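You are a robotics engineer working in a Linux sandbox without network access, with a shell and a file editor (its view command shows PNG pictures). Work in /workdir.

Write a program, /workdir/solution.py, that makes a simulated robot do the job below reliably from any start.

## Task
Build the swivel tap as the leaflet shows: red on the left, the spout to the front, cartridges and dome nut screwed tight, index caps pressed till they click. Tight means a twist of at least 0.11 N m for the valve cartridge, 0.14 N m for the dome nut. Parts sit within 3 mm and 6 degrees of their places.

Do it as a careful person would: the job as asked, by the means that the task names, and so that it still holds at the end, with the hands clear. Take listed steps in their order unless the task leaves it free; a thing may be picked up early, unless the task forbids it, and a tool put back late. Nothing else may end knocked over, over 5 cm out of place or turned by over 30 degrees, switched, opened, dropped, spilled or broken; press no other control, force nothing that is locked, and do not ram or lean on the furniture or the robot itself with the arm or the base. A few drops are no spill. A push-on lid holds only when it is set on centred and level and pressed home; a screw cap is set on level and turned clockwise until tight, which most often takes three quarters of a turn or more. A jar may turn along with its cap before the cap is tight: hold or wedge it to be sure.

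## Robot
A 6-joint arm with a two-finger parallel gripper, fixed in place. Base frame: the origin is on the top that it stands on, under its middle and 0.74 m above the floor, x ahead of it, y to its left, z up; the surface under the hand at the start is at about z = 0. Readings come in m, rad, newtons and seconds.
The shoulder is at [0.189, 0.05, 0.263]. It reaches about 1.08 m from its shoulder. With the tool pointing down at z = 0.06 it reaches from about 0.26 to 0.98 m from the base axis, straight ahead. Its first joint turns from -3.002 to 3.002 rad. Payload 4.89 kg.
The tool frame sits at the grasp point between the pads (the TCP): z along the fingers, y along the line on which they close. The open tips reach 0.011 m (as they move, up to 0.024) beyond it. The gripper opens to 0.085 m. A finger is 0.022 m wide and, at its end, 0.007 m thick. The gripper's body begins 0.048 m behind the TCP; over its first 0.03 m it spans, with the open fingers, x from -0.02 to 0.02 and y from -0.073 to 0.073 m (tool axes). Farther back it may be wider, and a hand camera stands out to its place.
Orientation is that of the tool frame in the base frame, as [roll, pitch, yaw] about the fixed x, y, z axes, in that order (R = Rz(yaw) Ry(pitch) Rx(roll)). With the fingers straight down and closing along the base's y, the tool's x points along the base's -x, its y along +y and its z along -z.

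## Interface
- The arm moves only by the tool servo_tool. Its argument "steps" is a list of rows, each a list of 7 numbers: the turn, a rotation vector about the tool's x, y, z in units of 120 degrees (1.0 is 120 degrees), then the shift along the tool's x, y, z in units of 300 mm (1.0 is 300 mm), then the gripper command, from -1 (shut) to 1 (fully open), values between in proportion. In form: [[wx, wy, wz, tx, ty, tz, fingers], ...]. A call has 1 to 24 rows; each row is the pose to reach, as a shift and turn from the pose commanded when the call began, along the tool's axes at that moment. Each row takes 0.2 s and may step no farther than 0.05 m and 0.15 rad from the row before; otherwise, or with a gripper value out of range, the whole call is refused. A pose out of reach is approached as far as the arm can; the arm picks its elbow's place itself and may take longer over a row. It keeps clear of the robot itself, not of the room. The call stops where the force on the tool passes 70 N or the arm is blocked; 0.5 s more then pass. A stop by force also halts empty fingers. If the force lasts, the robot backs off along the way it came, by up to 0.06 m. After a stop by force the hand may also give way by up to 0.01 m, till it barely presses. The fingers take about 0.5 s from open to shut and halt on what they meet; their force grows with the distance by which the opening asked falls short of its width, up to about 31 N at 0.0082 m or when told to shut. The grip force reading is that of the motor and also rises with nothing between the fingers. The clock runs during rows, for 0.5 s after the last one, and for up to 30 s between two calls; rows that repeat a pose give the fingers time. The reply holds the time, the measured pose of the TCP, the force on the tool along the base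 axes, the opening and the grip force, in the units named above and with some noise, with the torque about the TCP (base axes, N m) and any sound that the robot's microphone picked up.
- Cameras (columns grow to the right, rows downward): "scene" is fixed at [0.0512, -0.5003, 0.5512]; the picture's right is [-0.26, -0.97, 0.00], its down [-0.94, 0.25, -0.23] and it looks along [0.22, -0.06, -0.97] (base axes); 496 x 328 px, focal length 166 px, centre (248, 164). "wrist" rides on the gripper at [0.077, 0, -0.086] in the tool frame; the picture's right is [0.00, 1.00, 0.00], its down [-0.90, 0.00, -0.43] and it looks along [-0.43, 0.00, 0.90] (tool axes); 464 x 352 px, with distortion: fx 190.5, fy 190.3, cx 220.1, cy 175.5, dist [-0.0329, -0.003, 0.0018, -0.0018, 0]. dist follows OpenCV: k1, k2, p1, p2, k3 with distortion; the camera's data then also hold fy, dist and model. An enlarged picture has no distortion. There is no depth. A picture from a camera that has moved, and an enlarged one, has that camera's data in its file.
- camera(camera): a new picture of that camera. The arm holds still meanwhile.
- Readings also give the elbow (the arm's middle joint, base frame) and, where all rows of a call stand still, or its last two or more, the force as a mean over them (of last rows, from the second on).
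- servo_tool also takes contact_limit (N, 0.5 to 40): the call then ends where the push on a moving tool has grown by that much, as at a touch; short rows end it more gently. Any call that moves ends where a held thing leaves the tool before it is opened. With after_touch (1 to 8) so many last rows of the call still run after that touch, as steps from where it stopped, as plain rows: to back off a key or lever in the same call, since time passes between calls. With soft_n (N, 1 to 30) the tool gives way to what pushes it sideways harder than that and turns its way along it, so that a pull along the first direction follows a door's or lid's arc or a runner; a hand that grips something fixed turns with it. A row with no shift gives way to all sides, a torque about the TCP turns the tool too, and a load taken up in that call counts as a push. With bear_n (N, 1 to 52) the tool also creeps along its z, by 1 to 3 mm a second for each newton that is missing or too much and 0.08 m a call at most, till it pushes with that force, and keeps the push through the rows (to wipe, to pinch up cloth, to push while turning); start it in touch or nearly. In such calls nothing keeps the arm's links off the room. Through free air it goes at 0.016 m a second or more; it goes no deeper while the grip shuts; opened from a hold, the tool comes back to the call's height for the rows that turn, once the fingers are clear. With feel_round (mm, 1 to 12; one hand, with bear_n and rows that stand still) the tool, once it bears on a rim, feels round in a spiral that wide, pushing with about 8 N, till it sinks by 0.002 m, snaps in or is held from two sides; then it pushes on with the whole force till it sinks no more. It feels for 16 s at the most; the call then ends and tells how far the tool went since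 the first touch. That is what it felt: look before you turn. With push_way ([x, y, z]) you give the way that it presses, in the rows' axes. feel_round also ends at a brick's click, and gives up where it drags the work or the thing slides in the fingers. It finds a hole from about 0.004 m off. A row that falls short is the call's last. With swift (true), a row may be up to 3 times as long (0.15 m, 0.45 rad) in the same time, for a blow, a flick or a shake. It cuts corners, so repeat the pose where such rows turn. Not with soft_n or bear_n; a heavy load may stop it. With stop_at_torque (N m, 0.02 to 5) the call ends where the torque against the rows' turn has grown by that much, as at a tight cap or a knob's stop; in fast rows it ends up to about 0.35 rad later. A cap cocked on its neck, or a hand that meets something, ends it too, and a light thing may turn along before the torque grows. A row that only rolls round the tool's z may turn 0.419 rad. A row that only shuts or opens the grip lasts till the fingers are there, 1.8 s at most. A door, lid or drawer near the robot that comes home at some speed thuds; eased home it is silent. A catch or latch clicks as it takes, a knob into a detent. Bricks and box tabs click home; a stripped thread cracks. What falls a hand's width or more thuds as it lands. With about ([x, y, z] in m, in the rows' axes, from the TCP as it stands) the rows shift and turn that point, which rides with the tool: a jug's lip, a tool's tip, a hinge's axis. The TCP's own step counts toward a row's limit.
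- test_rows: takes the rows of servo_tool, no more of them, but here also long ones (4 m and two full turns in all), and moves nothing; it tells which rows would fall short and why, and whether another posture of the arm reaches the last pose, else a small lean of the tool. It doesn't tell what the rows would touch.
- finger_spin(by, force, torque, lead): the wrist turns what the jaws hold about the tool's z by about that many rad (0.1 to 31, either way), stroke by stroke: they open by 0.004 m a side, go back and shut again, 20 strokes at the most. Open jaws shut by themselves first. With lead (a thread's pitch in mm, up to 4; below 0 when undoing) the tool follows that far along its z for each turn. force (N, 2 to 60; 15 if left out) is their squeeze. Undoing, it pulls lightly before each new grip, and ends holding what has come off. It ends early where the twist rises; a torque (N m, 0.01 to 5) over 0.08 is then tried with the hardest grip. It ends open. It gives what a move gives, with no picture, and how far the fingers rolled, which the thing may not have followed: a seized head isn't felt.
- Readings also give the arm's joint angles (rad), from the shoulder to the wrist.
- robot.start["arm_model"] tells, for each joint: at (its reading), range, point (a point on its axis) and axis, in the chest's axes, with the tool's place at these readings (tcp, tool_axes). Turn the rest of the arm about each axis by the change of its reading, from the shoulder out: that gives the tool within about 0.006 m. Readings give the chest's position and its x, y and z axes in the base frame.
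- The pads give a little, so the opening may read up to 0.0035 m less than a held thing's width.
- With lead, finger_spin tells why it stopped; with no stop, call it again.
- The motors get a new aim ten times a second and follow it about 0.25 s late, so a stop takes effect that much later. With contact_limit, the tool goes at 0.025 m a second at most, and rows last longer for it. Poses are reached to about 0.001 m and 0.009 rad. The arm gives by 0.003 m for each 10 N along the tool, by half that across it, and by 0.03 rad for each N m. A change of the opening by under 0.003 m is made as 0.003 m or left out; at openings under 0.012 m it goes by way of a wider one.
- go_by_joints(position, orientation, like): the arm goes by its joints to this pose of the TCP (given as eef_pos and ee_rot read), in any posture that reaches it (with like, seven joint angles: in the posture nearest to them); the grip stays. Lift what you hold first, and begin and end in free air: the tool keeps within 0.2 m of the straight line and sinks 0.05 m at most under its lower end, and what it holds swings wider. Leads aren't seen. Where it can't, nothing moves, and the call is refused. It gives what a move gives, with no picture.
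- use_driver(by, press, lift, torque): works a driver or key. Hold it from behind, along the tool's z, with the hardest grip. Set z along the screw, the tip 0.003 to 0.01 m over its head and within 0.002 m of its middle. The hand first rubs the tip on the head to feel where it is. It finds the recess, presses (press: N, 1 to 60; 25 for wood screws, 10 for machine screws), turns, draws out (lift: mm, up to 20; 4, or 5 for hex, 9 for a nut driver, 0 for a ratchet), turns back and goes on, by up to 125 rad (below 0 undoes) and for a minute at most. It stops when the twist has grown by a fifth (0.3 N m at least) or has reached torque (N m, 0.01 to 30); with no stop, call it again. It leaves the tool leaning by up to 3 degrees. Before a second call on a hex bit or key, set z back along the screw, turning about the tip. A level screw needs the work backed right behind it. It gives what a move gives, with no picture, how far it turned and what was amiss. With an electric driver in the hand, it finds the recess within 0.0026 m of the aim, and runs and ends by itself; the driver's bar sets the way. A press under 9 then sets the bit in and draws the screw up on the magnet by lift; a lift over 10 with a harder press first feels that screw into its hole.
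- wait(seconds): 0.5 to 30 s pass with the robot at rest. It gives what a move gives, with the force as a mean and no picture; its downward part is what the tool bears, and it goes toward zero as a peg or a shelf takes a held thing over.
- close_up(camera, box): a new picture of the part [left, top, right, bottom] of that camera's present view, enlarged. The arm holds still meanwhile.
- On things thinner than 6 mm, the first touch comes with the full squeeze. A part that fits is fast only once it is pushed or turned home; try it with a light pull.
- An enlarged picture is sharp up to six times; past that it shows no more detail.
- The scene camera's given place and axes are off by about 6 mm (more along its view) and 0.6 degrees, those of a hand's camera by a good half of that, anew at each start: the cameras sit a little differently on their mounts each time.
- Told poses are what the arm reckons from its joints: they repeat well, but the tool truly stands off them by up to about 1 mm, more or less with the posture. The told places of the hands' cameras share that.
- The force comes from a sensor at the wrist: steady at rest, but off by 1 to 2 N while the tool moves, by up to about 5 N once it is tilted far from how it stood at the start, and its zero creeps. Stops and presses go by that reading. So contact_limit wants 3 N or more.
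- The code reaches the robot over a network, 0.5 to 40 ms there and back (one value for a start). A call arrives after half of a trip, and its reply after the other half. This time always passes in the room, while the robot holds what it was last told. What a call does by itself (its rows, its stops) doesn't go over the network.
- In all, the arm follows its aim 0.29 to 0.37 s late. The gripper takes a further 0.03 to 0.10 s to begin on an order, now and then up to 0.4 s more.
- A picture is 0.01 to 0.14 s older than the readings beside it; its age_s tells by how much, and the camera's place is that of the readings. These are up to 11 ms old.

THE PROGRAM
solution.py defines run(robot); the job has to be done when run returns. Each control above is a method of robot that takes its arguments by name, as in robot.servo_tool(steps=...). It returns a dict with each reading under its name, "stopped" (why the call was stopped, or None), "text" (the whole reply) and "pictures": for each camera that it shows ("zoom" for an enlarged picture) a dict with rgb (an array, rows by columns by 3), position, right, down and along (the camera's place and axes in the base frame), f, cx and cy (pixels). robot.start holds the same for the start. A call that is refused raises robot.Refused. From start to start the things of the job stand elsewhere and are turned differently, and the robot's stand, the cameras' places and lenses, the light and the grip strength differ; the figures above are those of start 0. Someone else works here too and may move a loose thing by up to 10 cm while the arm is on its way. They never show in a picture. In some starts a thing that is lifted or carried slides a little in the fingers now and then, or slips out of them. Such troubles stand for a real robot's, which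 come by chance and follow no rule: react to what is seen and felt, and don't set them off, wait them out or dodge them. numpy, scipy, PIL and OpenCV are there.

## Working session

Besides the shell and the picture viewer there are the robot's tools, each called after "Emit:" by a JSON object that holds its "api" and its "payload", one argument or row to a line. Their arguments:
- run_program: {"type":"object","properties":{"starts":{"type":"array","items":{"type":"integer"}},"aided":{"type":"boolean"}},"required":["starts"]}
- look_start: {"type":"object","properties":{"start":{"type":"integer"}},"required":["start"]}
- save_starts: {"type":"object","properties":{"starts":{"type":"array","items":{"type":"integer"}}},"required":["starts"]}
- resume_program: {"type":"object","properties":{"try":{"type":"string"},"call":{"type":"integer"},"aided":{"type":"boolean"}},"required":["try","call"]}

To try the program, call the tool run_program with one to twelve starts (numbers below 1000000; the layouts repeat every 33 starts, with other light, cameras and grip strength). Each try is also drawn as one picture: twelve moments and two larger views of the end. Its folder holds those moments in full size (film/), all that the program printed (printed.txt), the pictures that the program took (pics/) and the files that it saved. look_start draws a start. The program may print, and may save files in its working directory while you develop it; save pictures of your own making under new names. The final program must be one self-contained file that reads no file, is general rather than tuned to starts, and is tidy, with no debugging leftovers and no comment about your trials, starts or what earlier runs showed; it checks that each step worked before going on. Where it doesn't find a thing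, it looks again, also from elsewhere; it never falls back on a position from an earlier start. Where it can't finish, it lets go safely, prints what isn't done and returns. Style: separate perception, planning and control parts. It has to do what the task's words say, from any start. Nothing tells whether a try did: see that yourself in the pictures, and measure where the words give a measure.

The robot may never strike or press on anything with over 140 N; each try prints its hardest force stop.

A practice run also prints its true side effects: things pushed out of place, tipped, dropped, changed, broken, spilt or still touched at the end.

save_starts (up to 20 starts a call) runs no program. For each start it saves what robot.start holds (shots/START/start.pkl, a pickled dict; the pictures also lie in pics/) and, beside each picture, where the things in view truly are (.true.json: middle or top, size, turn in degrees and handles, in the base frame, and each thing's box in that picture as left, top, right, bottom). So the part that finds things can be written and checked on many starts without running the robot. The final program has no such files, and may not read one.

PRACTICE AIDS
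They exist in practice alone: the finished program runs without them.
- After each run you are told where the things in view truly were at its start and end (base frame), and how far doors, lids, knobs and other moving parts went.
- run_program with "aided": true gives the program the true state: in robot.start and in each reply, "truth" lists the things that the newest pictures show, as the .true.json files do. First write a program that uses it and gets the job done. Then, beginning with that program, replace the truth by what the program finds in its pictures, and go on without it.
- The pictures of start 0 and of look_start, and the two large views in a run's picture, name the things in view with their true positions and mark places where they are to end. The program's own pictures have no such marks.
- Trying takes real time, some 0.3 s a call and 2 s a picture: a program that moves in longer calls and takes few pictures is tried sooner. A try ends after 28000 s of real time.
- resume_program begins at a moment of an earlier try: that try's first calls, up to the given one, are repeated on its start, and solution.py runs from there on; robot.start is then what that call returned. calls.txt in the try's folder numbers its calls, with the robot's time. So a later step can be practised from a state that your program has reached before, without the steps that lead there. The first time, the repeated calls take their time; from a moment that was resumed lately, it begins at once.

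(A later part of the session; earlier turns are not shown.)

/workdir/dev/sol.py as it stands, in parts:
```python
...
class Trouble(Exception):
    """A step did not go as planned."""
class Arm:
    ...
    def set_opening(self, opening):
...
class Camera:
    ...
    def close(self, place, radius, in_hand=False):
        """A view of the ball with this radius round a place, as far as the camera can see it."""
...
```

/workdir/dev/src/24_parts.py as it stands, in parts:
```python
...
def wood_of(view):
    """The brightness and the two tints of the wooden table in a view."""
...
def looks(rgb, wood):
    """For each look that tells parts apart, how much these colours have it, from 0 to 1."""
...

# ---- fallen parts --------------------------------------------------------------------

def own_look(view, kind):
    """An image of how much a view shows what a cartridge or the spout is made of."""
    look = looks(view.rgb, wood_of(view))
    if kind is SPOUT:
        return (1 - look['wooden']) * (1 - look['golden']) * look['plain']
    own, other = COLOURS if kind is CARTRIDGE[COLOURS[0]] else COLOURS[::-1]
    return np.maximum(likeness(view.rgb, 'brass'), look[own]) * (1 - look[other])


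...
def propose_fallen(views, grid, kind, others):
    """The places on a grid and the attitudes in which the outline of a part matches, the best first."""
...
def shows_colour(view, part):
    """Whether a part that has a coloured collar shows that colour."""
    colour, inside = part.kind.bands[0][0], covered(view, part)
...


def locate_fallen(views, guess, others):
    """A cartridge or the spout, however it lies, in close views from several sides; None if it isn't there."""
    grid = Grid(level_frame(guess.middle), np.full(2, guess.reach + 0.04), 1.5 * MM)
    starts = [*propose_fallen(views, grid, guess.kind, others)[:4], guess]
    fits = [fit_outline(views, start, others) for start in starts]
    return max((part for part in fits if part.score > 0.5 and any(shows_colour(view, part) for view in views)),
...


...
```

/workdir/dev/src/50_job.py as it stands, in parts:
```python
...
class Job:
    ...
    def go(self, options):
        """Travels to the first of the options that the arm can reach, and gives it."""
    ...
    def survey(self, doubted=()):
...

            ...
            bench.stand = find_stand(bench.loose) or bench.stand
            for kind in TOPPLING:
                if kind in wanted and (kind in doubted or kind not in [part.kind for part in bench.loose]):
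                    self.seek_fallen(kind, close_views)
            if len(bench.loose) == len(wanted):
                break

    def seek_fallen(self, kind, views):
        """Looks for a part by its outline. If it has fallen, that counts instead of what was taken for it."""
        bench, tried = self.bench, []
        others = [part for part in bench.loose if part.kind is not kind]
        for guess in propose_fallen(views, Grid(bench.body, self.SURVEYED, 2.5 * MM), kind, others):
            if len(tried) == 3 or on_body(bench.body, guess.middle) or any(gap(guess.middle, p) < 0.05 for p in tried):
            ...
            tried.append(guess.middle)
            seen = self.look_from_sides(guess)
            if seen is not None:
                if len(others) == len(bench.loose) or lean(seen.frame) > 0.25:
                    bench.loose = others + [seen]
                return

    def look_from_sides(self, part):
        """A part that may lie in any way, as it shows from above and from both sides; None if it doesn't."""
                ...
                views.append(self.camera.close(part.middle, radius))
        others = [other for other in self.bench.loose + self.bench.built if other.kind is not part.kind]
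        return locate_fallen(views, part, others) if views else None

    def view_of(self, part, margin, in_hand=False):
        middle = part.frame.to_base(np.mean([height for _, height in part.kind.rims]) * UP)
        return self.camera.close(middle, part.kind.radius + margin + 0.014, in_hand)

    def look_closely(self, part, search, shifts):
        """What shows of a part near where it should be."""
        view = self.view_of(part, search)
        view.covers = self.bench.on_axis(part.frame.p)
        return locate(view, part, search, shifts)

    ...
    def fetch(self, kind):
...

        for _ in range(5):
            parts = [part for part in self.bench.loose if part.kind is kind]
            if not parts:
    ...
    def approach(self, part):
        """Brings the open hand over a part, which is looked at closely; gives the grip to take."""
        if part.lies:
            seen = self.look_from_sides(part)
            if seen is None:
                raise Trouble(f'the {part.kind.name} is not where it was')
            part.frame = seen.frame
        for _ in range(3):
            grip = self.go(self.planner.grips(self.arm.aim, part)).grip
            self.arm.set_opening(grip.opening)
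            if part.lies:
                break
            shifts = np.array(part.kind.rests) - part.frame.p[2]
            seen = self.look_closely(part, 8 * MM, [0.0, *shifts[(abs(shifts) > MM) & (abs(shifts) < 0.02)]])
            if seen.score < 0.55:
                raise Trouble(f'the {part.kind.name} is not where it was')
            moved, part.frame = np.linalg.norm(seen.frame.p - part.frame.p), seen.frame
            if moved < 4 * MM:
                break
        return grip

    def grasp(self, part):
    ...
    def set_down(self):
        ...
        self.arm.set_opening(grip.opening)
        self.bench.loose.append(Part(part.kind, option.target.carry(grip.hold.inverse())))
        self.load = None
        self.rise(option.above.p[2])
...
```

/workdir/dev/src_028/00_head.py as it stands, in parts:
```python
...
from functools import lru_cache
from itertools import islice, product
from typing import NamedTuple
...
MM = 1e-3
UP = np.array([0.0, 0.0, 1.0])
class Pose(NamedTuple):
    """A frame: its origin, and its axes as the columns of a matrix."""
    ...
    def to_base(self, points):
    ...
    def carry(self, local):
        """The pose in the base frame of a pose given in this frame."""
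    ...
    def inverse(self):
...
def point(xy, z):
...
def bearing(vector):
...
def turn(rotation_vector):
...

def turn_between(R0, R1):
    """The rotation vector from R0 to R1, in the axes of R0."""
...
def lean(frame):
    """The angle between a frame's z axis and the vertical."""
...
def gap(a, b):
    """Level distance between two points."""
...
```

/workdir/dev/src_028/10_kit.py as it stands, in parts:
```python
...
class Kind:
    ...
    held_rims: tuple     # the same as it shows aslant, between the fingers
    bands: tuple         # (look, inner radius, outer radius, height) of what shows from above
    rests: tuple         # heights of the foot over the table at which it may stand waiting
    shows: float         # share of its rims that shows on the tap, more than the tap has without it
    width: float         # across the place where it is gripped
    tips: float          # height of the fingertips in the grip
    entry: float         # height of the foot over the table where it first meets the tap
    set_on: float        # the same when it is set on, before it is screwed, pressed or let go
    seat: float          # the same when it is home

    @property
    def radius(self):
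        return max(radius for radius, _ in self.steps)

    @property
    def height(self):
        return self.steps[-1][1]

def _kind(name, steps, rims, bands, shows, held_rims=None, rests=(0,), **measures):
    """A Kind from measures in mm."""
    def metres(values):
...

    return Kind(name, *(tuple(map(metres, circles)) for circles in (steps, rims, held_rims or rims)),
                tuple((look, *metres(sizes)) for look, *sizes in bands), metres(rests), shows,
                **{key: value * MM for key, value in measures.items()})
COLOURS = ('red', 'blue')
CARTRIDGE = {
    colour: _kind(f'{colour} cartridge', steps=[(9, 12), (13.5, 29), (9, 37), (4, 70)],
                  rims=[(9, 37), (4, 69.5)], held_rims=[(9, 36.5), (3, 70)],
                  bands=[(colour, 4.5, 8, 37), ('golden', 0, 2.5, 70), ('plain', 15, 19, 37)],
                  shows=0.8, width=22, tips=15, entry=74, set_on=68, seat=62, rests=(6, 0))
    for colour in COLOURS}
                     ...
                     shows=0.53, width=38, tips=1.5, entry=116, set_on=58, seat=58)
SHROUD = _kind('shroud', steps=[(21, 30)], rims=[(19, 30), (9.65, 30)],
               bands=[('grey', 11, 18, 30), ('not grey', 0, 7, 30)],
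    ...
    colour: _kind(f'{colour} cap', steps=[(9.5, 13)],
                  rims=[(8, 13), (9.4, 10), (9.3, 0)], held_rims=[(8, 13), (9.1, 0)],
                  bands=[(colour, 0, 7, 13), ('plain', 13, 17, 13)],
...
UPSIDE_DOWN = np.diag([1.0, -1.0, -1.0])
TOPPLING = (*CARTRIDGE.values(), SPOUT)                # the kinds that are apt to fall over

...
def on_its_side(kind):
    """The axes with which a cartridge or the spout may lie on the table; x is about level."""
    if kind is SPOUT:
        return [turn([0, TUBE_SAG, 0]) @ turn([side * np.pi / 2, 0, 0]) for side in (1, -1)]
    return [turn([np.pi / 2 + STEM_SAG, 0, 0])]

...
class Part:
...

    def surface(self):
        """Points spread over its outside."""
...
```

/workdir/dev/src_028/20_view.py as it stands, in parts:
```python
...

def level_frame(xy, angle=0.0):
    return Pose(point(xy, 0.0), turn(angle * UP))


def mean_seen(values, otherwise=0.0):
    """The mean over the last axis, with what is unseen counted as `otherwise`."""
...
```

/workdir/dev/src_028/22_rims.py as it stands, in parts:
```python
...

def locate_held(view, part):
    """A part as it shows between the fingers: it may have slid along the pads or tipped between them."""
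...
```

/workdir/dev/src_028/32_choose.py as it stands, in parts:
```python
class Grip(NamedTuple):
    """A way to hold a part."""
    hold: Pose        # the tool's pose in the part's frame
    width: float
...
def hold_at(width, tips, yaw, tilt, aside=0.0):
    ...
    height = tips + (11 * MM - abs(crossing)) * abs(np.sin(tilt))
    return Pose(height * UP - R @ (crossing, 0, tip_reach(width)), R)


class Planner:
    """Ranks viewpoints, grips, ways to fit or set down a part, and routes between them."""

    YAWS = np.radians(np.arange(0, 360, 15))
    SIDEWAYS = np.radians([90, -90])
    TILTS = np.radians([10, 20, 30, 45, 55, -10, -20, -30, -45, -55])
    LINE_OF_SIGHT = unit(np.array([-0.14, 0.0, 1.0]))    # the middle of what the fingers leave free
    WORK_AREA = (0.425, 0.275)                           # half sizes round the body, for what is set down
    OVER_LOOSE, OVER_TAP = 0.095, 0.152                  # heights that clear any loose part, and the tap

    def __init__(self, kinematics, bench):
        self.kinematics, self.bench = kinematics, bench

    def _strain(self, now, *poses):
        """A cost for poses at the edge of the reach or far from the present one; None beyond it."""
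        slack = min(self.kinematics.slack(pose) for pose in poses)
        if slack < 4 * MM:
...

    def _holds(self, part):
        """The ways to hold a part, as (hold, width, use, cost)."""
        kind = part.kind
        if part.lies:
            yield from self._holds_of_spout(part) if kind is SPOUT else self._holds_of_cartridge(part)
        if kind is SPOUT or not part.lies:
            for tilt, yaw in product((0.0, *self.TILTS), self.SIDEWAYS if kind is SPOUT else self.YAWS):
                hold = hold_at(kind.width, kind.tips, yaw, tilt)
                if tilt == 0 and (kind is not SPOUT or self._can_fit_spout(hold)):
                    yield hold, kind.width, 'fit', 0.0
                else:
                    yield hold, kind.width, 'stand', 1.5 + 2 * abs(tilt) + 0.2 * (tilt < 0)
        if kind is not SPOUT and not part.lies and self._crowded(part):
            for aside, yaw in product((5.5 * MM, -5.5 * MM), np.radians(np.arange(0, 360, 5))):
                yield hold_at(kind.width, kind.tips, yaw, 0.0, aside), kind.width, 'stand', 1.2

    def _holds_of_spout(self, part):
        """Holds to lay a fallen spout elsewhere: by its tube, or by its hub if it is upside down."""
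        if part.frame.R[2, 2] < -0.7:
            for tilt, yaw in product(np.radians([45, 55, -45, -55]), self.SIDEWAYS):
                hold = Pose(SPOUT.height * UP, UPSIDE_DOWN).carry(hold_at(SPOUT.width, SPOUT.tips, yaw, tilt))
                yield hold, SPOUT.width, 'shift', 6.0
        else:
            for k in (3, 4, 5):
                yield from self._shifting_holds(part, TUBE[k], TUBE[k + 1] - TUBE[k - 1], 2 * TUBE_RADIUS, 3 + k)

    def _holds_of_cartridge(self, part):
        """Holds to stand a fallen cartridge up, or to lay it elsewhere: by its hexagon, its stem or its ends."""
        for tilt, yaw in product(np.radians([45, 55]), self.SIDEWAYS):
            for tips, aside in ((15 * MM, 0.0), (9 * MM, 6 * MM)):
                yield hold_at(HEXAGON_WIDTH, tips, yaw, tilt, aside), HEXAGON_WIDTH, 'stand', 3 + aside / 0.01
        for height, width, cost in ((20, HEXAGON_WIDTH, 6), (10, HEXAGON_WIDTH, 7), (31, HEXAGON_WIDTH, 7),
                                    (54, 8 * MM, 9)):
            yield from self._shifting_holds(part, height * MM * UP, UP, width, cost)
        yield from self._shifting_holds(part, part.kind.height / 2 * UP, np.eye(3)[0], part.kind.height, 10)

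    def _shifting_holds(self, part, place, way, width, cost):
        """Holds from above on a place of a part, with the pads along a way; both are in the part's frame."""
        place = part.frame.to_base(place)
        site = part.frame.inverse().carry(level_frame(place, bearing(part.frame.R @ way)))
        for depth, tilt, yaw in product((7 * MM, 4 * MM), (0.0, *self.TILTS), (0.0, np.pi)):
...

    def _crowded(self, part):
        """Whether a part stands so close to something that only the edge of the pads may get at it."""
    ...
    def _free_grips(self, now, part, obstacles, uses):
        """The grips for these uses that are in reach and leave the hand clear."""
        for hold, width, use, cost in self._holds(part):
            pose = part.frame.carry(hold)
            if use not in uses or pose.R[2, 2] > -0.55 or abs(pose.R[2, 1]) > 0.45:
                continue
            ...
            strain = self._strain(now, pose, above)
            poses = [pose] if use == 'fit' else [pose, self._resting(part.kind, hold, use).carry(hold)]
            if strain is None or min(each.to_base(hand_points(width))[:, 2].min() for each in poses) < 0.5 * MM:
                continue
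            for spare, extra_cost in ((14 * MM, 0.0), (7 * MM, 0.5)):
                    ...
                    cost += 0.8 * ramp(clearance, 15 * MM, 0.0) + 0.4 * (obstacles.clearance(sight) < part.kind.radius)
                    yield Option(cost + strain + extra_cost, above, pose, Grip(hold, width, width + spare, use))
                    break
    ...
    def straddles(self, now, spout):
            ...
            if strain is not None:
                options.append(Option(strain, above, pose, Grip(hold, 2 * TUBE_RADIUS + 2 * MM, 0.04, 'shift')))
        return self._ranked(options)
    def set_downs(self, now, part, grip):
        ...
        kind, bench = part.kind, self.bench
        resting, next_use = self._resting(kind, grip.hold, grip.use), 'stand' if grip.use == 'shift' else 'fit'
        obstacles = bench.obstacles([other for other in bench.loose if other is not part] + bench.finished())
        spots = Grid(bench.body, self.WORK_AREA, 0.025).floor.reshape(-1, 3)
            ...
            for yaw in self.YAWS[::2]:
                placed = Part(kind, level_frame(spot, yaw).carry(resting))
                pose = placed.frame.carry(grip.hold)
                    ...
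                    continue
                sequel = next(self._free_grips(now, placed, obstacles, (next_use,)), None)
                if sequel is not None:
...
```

View /workdir/tmp/a.png

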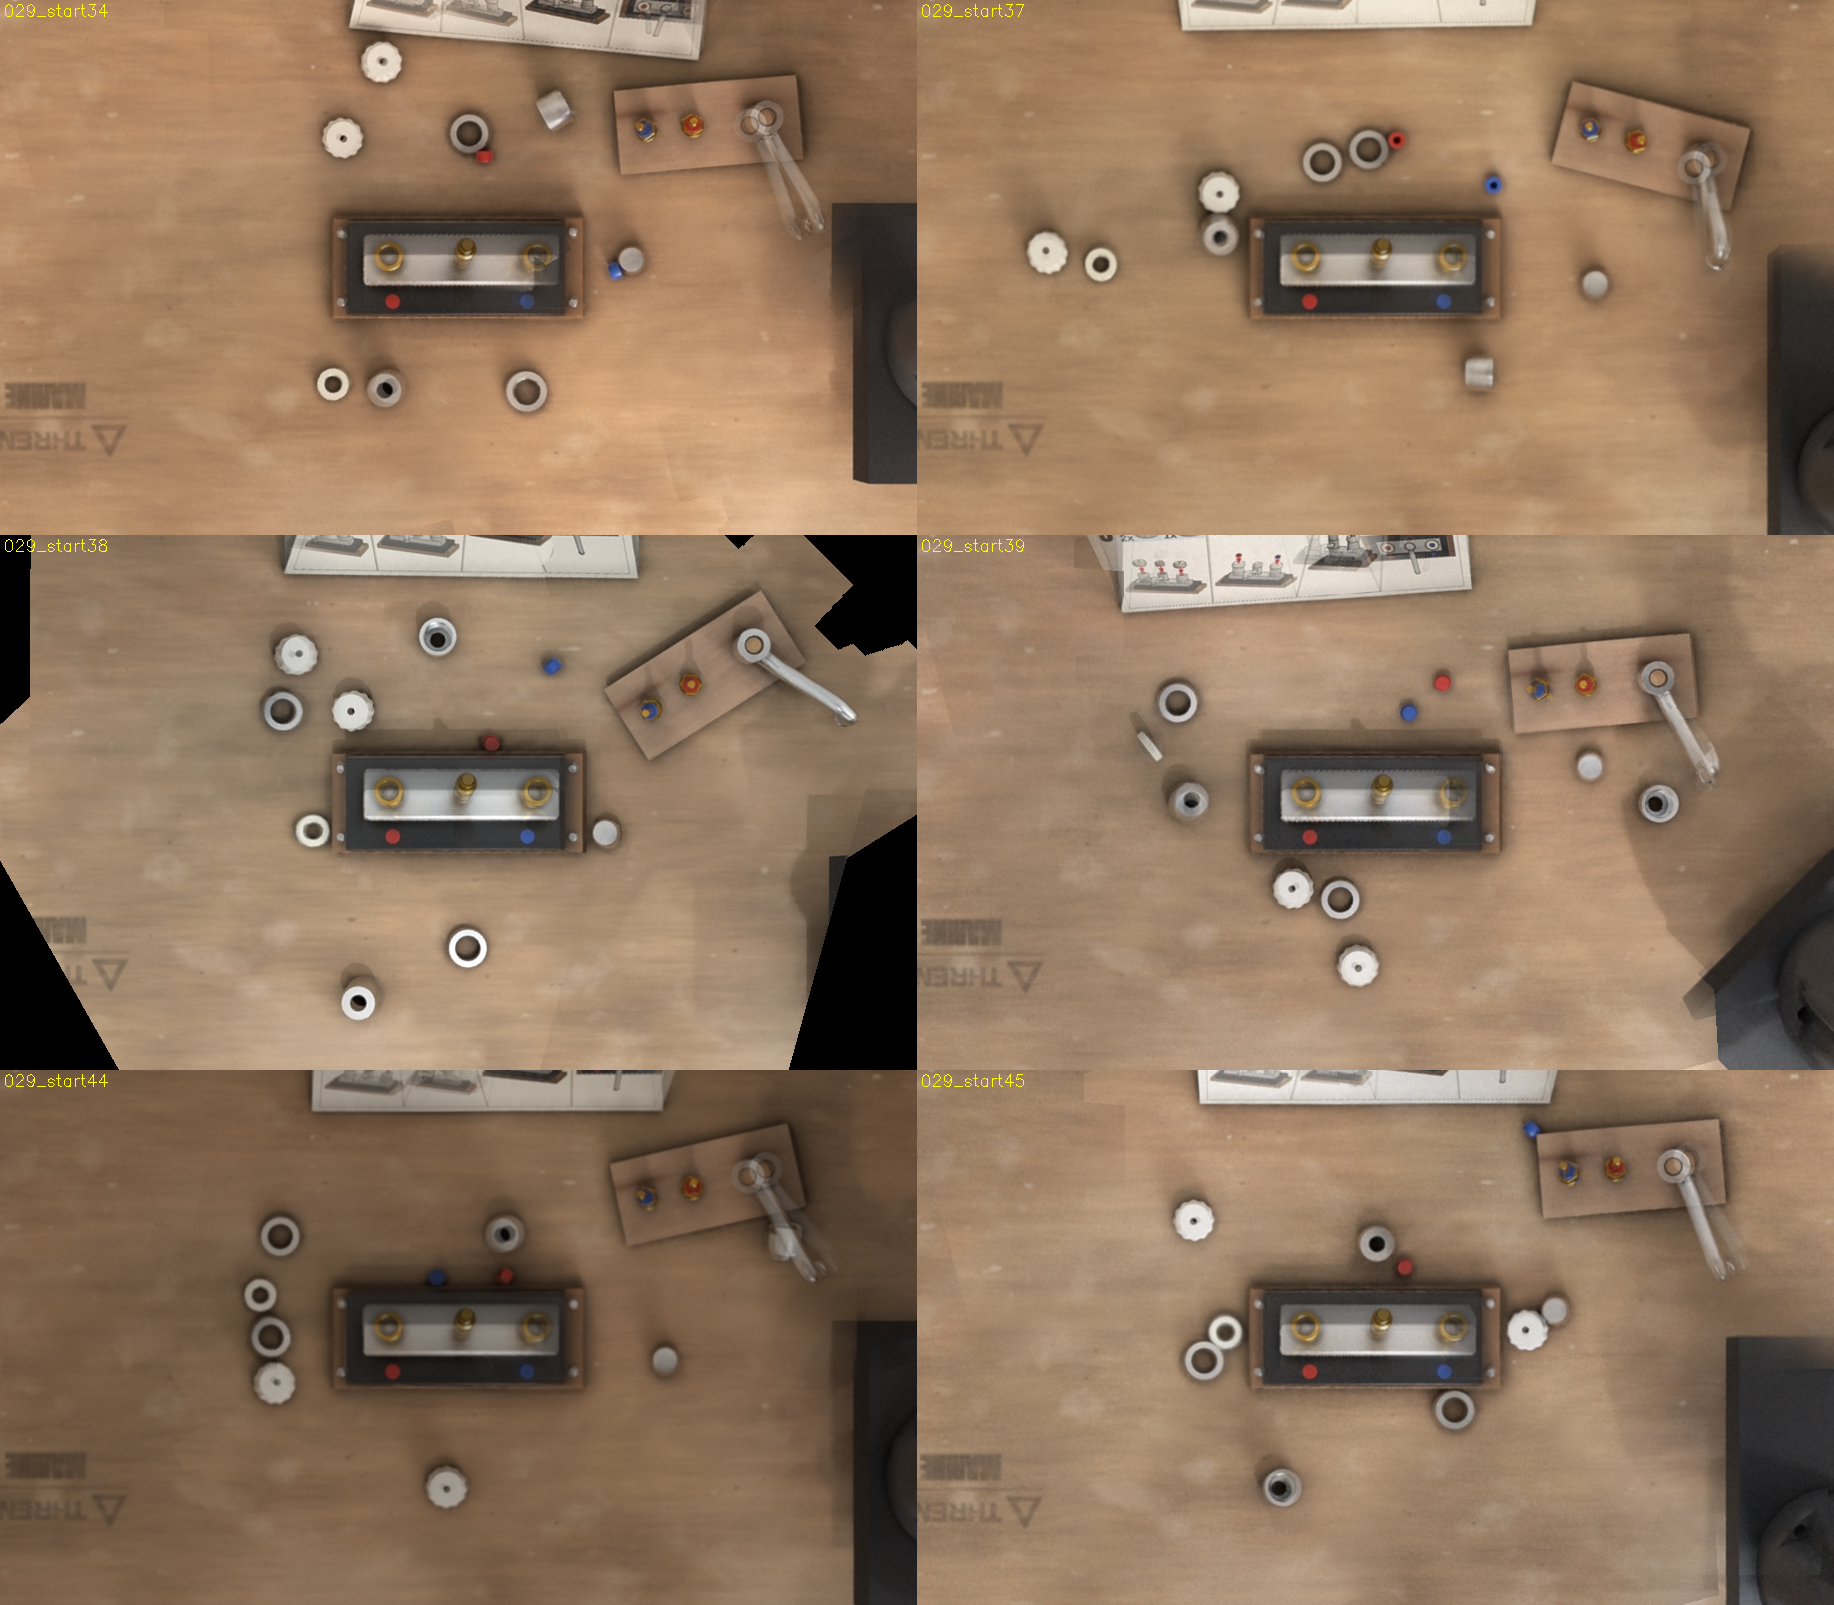

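```bash
cd /workdir; python3 - <<'E'
def edit(p,*pairs):
    p='dev/src/'+p; s=open(p).read()
    for a,b in pairs:
        assert s.count(a)==1,(p,a,s.count(a))
        s=s.replace(a,b)
    open(p,'w').write(s)

edit('10_kit.py',
("    bands: tuple ","    foot_rims: tuple     # radii of the sharp circles that tell that it stands on its head\n    bands: tuple "),
("def _kind(name, steps, rims, bands, shows, held_rims=None, rests=(0,), **measures):",
 "def _kind(name, steps, rims, bands, shows, held_rims=None, foot_rims=(), rests=(0,), **measures):"),
("""for circles in (steps, rims, held_rims or rims)),
                tuple((look""","""for circles in (steps, rims, held_rims or rims)),
                metres(foot_rims), tuple((look"""),
("steps=[(21, 30)], rims=[(19, 30), (9.65, 30)],","steps=[(21, 30)], rims=[(19, 30), (9.65, 30)], foot_rims=(21, 16),"),
("held_rims=[(8, 13), (9.1, 0)],","held_rims=[(8, 13), (9.1, 0)], foot_rims=(9.5, 4),"),
('''    """The axes with which a cartridge or the spout may lie on the table; x is about level."""''',
 '''    """The axes with which a part may lie on the table; x is about level."""'''),
("    return [turn([np.pi / 2 + STEM_SAG, 0, 0])]","    return [turn([np.pi / 2 + STEM_SAG * (kind in CARTRIDGE.values()), 0, 0])]"),
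('''    def surface(self):''','''    def turned_over(self):
        """The part that fills the same place the other way round."""
        return Part(self.kind, self.frame.carry(Pose(self.kind.height * UP, UPSIDE_DOWN)), self.score)

    def settled(self):
        """The part once it is let go on the table, where one that leans a little drops onto its foot."""
        return self if self.lies or self.kind is SPOUT else Part(self.kind, level_frame(self.frame.p))

    def surface(self):'''),
("TOPPLING = (*CARTRIDGE.values(), SPOUT)                # the kinds that are apt to fall over",
 "TOPPLING = (*CARTRIDGE.values(), SPOUT)                # apt to fall over; all other kinds are squat cylinders"),
)
s=open('dev/src/20_view.py').read()
a='''def level_frame(xy, angle=0.0):
    return Pose(point(xy, 0.0), turn(angle * UP))


'''
assert a in s; open('dev/src/20_view.py','w').write(s.replace(a,''))
edit('00_head.py',("def turn_between(R0, R1):",a+"def turn_between(R0, R1):"))

edit('22_rims.py',
("def locate_held(view, part):",'''def locate_on_head(view, part, search):
    """A squat part as it would stand on its head near this place, scored by the rims of its foot."""
    kind = part.kind
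    if not kind.foot_rims:
        return Part(kind, part.frame, 0.0)
    rims = [(radius, kind.height) for radius in kind.foot_rims]
    return Part(kind, *search_rims(view, level_frame(part.middle), rims, search)).turned_over()


def locate_held(view, part):'''))

edit('24_parts.py',
('''    """An image of how much a view shows what a cartridge or the spout is made of."""
    look = looks(view.rgb, wood_of(view))
    if kind is SPOUT:
        return (1 - look['wooden']) * (1 - look['golden']) * look['plain']
    own, other = COLOURS if kind is CARTRIDGE[COLOURS[0]] else COLOURS[::-1]
    return np.maximum(likeness(view.rgb, 'brass'), look[own]) * (1 - look[other])
''','''    """An image of how much a view shows what a kind is made of."""
    look = looks(view.rgb, wood_of(view))
    for own, other in (COLOURS, COLOURS[::-1]):
        if kind is CAP[own]:
            return look[own]
        if kind is CARTRIDGE[own]:
            return np.maximum(likeness(view.rgb, 'brass'), look[own]) * (1 - look[other])
    return (1 - look['wooden']) * (1 - look['golden']) * look['plain']
'''),
('''"""Whether a part that has a coloured collar shows that colour."""''','''"""Whether a part that is red or blue somewhere shows that colour."""'''),
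('''def locate_fallen(views, guess, others):
    """A cartridge or the spout, however it lies, in close views from several sides; None if it isn't there."""
    grid = Grid(level_frame(guess.middle), np.full(2, guess.reach + 0.04), 1.5 * MM)
    starts = [*propose_fallen(views, grid, guess.kind, others)[:4], guess]
''','''def locate_on_end(view, part):
    """A squat part near this place, on its foot or on its head as its rims fit best."""
    upright = locate(view, Part(part.kind, level_frame(part.middle)), 8 * MM, ())
    on_head = locate_on_head(view, part, 8 * MM)
    return on_head if on_head.score > ON_HEAD else upright


def locate_fallen(views, guess, others):
    """A part, however it lies, in close views from above and from the sides; None if it isn't there.

    The ends of a squat part that lies on its side are taken to be as the guess has them.
    """
    grid = Grid(level_frame(guess.middle), np.full(2, guess.reach + 0.04), 1.5 * MM)
    starts = [*propose_fallen(views, grid, guess.kind, others)[:4], guess]
    if guess.kind not in TOPPLING:
        standing = max((locate_on_end(views[0], start) for start in starts), key=lambda part: part.score)
        if standing.score > 0.7:
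            return standing
        starts = [start.turned_over() if start.frame.R[:, 2] @ guess.frame.R[:, 2] < 0 else start for start in starts]
'''),
("# ---- fallen parts --------------------------------------------------------------------\n",
 "# ---- fallen parts --------------------------------------------------------------------\n\nON_HEAD = 0.75    # share of the foot's rims that shows when a part stands on its head\n\n"),
)

edit('30_plan.py',
('''    width: float
    opening: float    # of the fingers as they come and go
    use: str          # 'fit' it to the tap, 'stand' it on the table first, or only 'shift' it as it lies


USES = ('fit', 'stand', 'shift')
''','''    width: float
    use: str                # one of USES
    rest: Pose = None       # the part's frame as it is set down at the origin
    opening: float = None   # of the fingers as they come and go


# What a grip is for, each the way to the one before: to fit a part to the tap, to stand it on its foot,
# to lay it on its side, or only to shift it on its head.
USES = ('fit', 'stand', 'lay', 'shift')
'''),
("    hold: Pose        # the tool's","    hold: Pose              # the tool's"),
("    return Pose(height * UP - R @ (crossing, 0, tip_reach(width)), R)\n",'''    return Pose(height * UP - R @ (crossing, 0, tip_reach(width)), R)


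def hold_across(kind, R, leans):
    """The tool's pose with these axes round a squat part, as deep as the table lets the fingertips
    reach while the part leans about its x axis by each of these angles."""
    asides, depths = np.linspace(-8, 8, 17) * MM, 6 * MM
    for angle in leans:
        up = (turn([angle, 0, 0]) @ R)[2]
        middle = kind.radius * np.sin(angle) + kind.height / 2 * abs(np.cos(angle))
        depths = np.minimum(depths, (middle - 1.5 * MM - asides * up[0] - 11 * MM * abs(up[0])) / -up[2])
    best = np.argmax(depths - 0.1 * abs(asides))
    return Pose(kind.height / 2 * UP + R @ (-asides[best], 0, depths[best] - tip_reach(kind.width)), R)


def resting(kind, axes):
    """The frame over the origin in which a part with these axes touches the table."""
    return Pose(-Part(kind, Pose(np.zeros(3), axes)).surface()[:, 2].min() * UP, axes)
'''))

s=open('dev/src/32_choose.py').read()
i=s.index("    def _holds(self, part):"); j=s.index("    def _crowded(self, part):")
s=s[:i]+'''    def _holds(self, part):
        """The ways to hold a part, as (grip, cost)."""
        if not part.lies:
            return self._upright_holds(part)
        if part.kind is SPOUT:
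            return chain(self._holds_of_spout(part), self._upright_holds(part))
        return self._holds_of_cartridge(part) if part.kind in TOPPLING else self._holds_of_cylinder(part)

    def _upright_holds(self, part):
        """Holds on a part from its top: straight ones to fit it, and others to stand it elsewhere."""
        kind = part.kind
        rest = resting(kind, turn([0, NOSE_DIP * (kind is SPOUT), 0]))
        for tilt, yaw in product((0.0, *self.TILTS), self.SIDEWAYS if kind is SPOUT else self.YAWS):
            hold = hold_at(kind.width, kind.tips, yaw, tilt)
            if tilt == 0 and (kind is not SPOUT or self._can_fit_spout(hold)):
                yield Grip(hold, kind.width, 'fit', rest), 0.0
            else:
                yield Grip(hold, kind.width, 'stand', rest), 1.5 + 2 * abs(tilt) + 0.2 * (tilt < 0)
        if kind is not SPOUT and self._crowded(part):
            for aside, yaw in product((5.5 * MM, -5.5 * MM), np.radians(np.arange(0, 360, 5))):
                yield Grip(hold_at(kind.width, kind.tips, yaw, 0.0, aside), kind.width, 'stand', rest), 1.2

    def _holds_of_spout(self, part):
        """Holds to lay a fallen spout elsewhere: by its tube, or by its hub if it is on its head."""
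        if part.on_head:
            for tilt, yaw in product(np.radians([45, 55, -45, -55]), self.SIDEWAYS):
                hold = Pose(SPOUT.height * UP, UPSIDE_DOWN).carry(hold_at(SPOUT.width, SPOUT.tips, yaw, tilt))
                yield self._to_lay(SPOUT, hold, SPOUT.width), 6.0
        else:
            for k in (3, 4, 5):
                yield from self._laying_holds(part, TUBE[k], TUBE[k + 1] - TUBE[k - 1], 2 * TUBE_RADIUS, 3 + k)

    def _holds_of_cartridge(self, part):
        """Holds to stand a fallen cartridge up, or to lay it elsewhere: by its hexagon, its stem or its ends."""
        for tilt, yaw in product(np.radians([45, 55]), self.SIDEWAYS):
            for tips, aside in ((15 * MM, 0.0), (9 * MM, 6 * MM)):
                hold = hold_at(HEXAGON_WIDTH, tips, yaw, tilt, aside)
                yield Grip(hold, HEXAGON_WIDTH, 'stand', resting(part.kind, np.eye(3))), 3 + aside / 0.01
        for height, width, cost in ((20, HEXAGON_WIDTH, 6), (10, HEXAGON_WIDTH, 7), (31, HEXAGON_WIDTH, 7),
                                    (54, 8 * MM, 9)):
            yield from self._laying_holds(part, height * MM * UP, UP, width, cost)
        yield from self._laying_holds(part, part.kind.height / 2 * UP, np.eye(3)[0], part.kind.height, 10)

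    def _holds_of_cylinder(self, part):
        """Holds to turn a squat part from its head onto its side, or from there till it drops onto its foot;
        and holds to take it where there is room for that."""
        kind, before = part.kind, lean(part.frame)
        use, after = ('lay', np.pi / 2) if part.on_head else ('stand', np.radians(25))
        for tilt, side in product(np.radians([10, 22, 35, 45, 55]), (1, -1)):
            last_tilt = before - after - tilt
            if abs(last_tilt) < np.radians(56):
                R = turn([-before, 0, 0]) @ tool_axes(side * np.pi / 2, side * tilt)
                hold, rest = hold_across(kind, R, (before, after)), resting(kind, turn([after, 0, 0]))
                for spun in (level_frame((0, 0), yaw) for yaw in (self.YAWS if part.on_head else (0.0,))):
                    yield Grip(spun.carry(hold), kind.width, use, rest.carry(spun.inverse())), 3 + abs(tilt - last_tilt)
        if part.on_head:
            flip = Pose(kind.height * UP, UPSIDE_DOWN)
            for grip, cost in self._upright_holds(part.turned_over()):
                yield Grip(flip.carry(grip.hold), kind.width, 'shift', flip), 6 + cost
        else:
            yield from self._laying_holds(part, kind.height / 2 * UP, UP, kind.width, 6)
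            yield from self._laying_holds(part, kind.height / 2 * UP, np.eye(3)[0], kind.height, 7)

    def _laying_holds(self, part, place, way, width, cost):
        """Holds from above on a place of a part, with the pads along a way; both are in the part's frame."""
        place = part.frame.to_base(place)
        site = part.frame.inverse().carry(level_frame(place, bearing(part.frame.R @ way)))
        for depth, tilt, yaw in product((7 * MM, 4 * MM), (0.0, *self.TILTS), (0.0, np.pi)):
            hold = site.carry(hold_at(width, max(place[2] - depth, 1.5 * MM), yaw, tilt))
            yield self._to_lay(part.kind, hold, width), cost + 2 * abs(tilt) + 0.5 * (depth < 5 * MM)

    @staticmethod
    def _to_lay(kind, hold, width):
        return Grip(hold, width, 'lay', resting(kind, min(on_its_side(kind), key=lambda R: (R @ hold.R)[2, 2])))

'''+s[j:]
open('dev/src/32_choose.py','w').write(s)
edit('32_choose.py',
('''        for hold, width, use, cost in self._holds(part):
            pose = part.frame.carry(hold)
            if use not in uses or''','''        for grip, cost in self._holds(part):
            pose, width = part.frame.carry(grip.hold), grip.width
            if grip.use not in uses or'''),
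('''            poses = [pose] if use == 'fit' else [pose, self._resting(part.kind, hold, use).carry(hold)]
            if strain is None or min(each.to_base(hand_points(width))[:, 2].min() for each in poses) < 0.5 * MM:
''','''            lowest = min(each.to_base(hand_points(width))[:, 2].min() for each in (pose, grip.rest.carry(grip.hold)))
            if strain is None or lowest < 0.5 * MM:
'''),
("Grip(hold, width, width + spare, use))","grip._replace(opening=width + spare))"),
("Grip(hold, 2 * TUBE_RADIUS + 2 * MM, 0.04, 'shift')","Grip(hold, 2 * TUBE_RADIUS + 2 * MM, 'fit', opening=0.04)"),
("        resting, next_use = self._resting(kind, grip.hold, grip.use), 'stand' if grip.use == 'shift' else 'fit'\n",
 "        next_use = USES[max(USES.index(grip.use) - 1, 0)]\n"),
("level_frame(spot, yaw).carry(resting))","level_frame(spot, yaw).carry(grip.rest))"),
("self._free_grips(now, placed, obstacles, (next_use,))","self._free_grips(now, placed.settled(), obstacles, (next_use,))"),
)
edit('00_head.py',("from itertools import islice, product","from itertools import chain, islice, product"))
edit('10_kit.py',('''    @property
    def middle(self):''','''    @property
    def on_head(self):
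        return self.frame.R[2, 2] < -0.7

    @property
    def middle(self):'''))

edit('50_job.py',
('''            for kind in TOPPLING:
                if kind in wanted and (kind in doubted or kind not in [part.kind for part in bench.loose]):
                    self.seek_fallen(kind, close_views)
''','''            for kind in dict.fromkeys(wanted):
                sure = [part for part in bench.loose
                        if part.kind is not kind or kind not in doubted or kind not in TOPPLING and part.score > 0.45]
                if sum(part.kind is kind for part in sure) < wanted.count(kind):
                    self.seek_fallen(kind, close_views, sure)
'''),
('''    def seek_fallen(self, kind, views):
        """Looks for a part by its outline. If it has fallen, that counts instead of what was taken for it."""
        bench, tried = self.bench, []
        others = [part for part in bench.loose if part.kind is not kind]
''','''    def seek_fallen(self, kind, views, others):
        """Looks for a part by its outline, among others. If it has fallen, that counts, not what was taken for it."""
        bench, tried = self.bench, []
'''),
('''            seen = self.look_from_sides(guess)
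            if seen is not None:
                if len(others) == len(bench.loose) or lean(seen.frame) > 0.25:
''','''            seen = self.look_from_sides(guess, others)
            if seen is not None:
                if lean(seen.frame) > 0.25 or all(gap(seen.frame.p, part.frame.p) > 0.01 for part in bench.loose):
'''),
("    def look_from_sides(self, part):","    def look_from_sides(self, part, others):"),
('''        others = [other for other in self.bench.loose + self.bench.built if other.kind is not part.kind]
        return locate_fallen(views, part, others) if views else None''','''        return locate_fallen(views, part, others + self.bench.built) if views else None'''),
("        for _ in range(5):\n            parts =","        for _ in range(8):\n            parts ="),
('''        if part.lies:
            seen = self.look_from_sides(part)
            if seen is None:
                raise Trouble(f'the {part.kind.name} is not where it was')
            part.frame = seen.frame
        for _ in range(3):
            grip = self.go(self.planner.grips(self.arm.aim, part)).grip
            self.arm.set_opening(grip.opening)
            if part.lies:
                break
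            shifts = np.array(part.kind.rests) - part.frame.p[2]
            seen = self.look_closely(part, 8 * MM, [0.0, *shifts[(abs(shifts) > MM) & (abs(shifts) < 0.02)]])
            if seen.score < 0.55:
                raise Trouble(f'the {part.kind.name} is not where it was')
            moved, part.frame = np.linalg.norm(seen.frame.p - part.frame.p), seen.frame
            if moved < 4 * MM:
                break
        return grip
''','''        in_doubt = part.lies
        for _ in range(4):
            if in_doubt:
                seen = self.look_from_sides(part, [other for other in self.bench.loose if other is not part])
                if seen is None:
                    break
                part.frame = seen.frame
            grip = self.go(self.planner.grips(self.arm.aim, part)).grip
            self.arm.set_opening(grip.opening)
            if part.lies:
                return grip
            view, shifts = self.view_of(part, 8 * MM), np.array(part.kind.rests) - part.frame.p[2]
            view.covers = self.bench.on_axis(part.frame.p)
            seen = locate(view, part, 8 * MM, [0.0, *shifts[(abs(shifts) > MM) & (abs(shifts) < 0.02)]])
            in_doubt = seen.score < 0.55 or locate_on_head(view, part, 8 * MM).score > ON_HEAD
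            if not in_doubt:
                moved, part.frame = np.linalg.norm(seen.frame.p - part.frame.p), seen.frame
                if moved < 4 * MM:
                    return grip
        raise Trouble(f'the {part.kind.name} is not where it was')
'''),
('''        return self.camera.close(middle, part.kind.radius + margin + 0.014, in_hand)
''','''        view = self.camera.close(middle, part.kind.radius + margin + 0.014, in_hand)
        view.covers = [] if in_hand else self.bench.on_axis(part.frame.p)
        return view
'''),
('''        view = self.view_of(part, search)
        view.covers = self.bench.on_axis(part.frame.p)
        return locate(view, part, search, shifts)''','''        return locate(self.view_of(part, search), part, search, shifts)'''),
("            view.covers = self.bench.on_axis(part.frame.p)\n            seen = locate(view","            seen = locate(view"),
("option.target.carry(grip.hold.inverse())))\n        self.load = None","option.target.carry(grip.hold.inverse())).settled())\n        self.load = None"),
)
E
cd dev; ./build.sh trace.py; cat ../tmp/t50.py
```

```text
2219 ../solution.py
from rp import *
import re
KINDS={k.name:k for k,_ in STEPS}
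def bench_at(run,nth):
    """bench after the nth survey; fallen parts re-measured from the pictures"""
    st=int(run.split('start')[1])%33; b,V=load(run); start=pickle.load(open(f'/workdir/shots/{st}/start.pkl','rb'))
    kin=Kinematics(start); B=Bench(b); P=Planner(kin,B)
    B.ground=Ground([v for v in V.values() if v.tag.endswith('survey') and not v.zoomed][:6],b)
    L=open(f'/workdir/runs/{run}/log.txt').read().split('\n'); S=[i for i,l in enumerate(L) if l.startswith('        <') and not L[i-1].startswith('        <')]
    def parts(i):
        out=[]
        while L[i].startswith('        <'):
            m=re.search(r'<(.*?) \[(.*?)\] lean (\S+) yaw (\S+)',L[i]); i+=1
            out.append(Part(KINDS[m[1]],Pose(np.array(eval(m[2]))*MM,turn(np.radians(float(m[4]))*UP)@turn([np.radians(float(m[3])),0,0]))))
        return out
    B.stand=find_stand(parts(S[0])); B.loose=parts(S[nth]); return B,P,V
def chain(B,P,part):
    now=P.over_tap(0.2); out=[]; t=time.time()
    for _ in range(5):
        cr=P.crowding(now,part)
        if cr: out.append('move '+cr.kind.name); B.loose.remove(cr); continue
        g=P.grips(now,part)
        if not g: out.append('NO GRIP'); break
        o=g[0]; out.append('%s(%d opts, cost %.1f, hand tilt %.0f, w %.0f open %.0f)'%(o.grip.use,len(g),o.cost,np.degrees(np.arccos(min(1,-o.target.R[2,2]))),o.grip.width*1e3,o.grip.opening*1e3))
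        if o.grip.use=='fit': break
        B.loose.remove(part); s=next(P.set_downs(o.above,part,o.grip),None)
        if s is None: out.append('NO SPOT'); break
        out.append('down tilt %.0f d %.0f'%(np.degrees(np.arccos(min(1,-s.target.R[2,2]))),gap(s.above.p,o.above.p)*1e3))
        part=Part(part.kind,s.target.carry(o.grip.hold.inverse())); B.loose.append(part); now=s.above
    return '%.0fs '%(time.time()-t)+' '.join(out)
if __name__=='__main__':
    for run,n in (('026_start15',2),('026_start18',1),('026_start3',3)):
        B,P,V=bench_at(run,n); part=next(p for p in B.loose if p.lies); print(run,part.kind.name,B.body.to_local(part.middle).round(3),chain(B,P,part))
    b,V=load('026_start15'); ns=[n for n in sorted(V) if V[n].tag.endswith('grasp/look_from_sides') and n>400]
    T=[(0.098,-0.359,0.026),(0.242,-0.629,0.014),(0.276,-0.669,0.014),(0.327,-0.72,0.015)]
    for k,c in enumerate(T):
        vs=[V[n] for n in ns[3*k:3*k+3]]; R=on_its_side(SPOUT)[0]
        f=locate_fallen(vs,Part(SPOUT,Pose(c-R@solids(SPOUT).mean((0,1)),R)),[]); print(f.frame.p.round(4),f.frame.to_base([0.0615,0,0.0305]).round(4),c,np.degrees(np.arcsin(f.frame.R[2])).round(1),round(f.score,2))Traceback (most recent call last):
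  File "<stdin>", line 98, in <module>
  File "<stdin>", line 4, in edit
AssertionError: ('dev/src/30_plan.py', "    width: float\n    opening: float    # of the fingers as they come and go\n    use: str          # 'fit' it to the tap, 'stand' it on the table first, or only 'shift' it as it lies\n\n\nUSES = ('fit', 'stand', 'shift')\n", 0)
```

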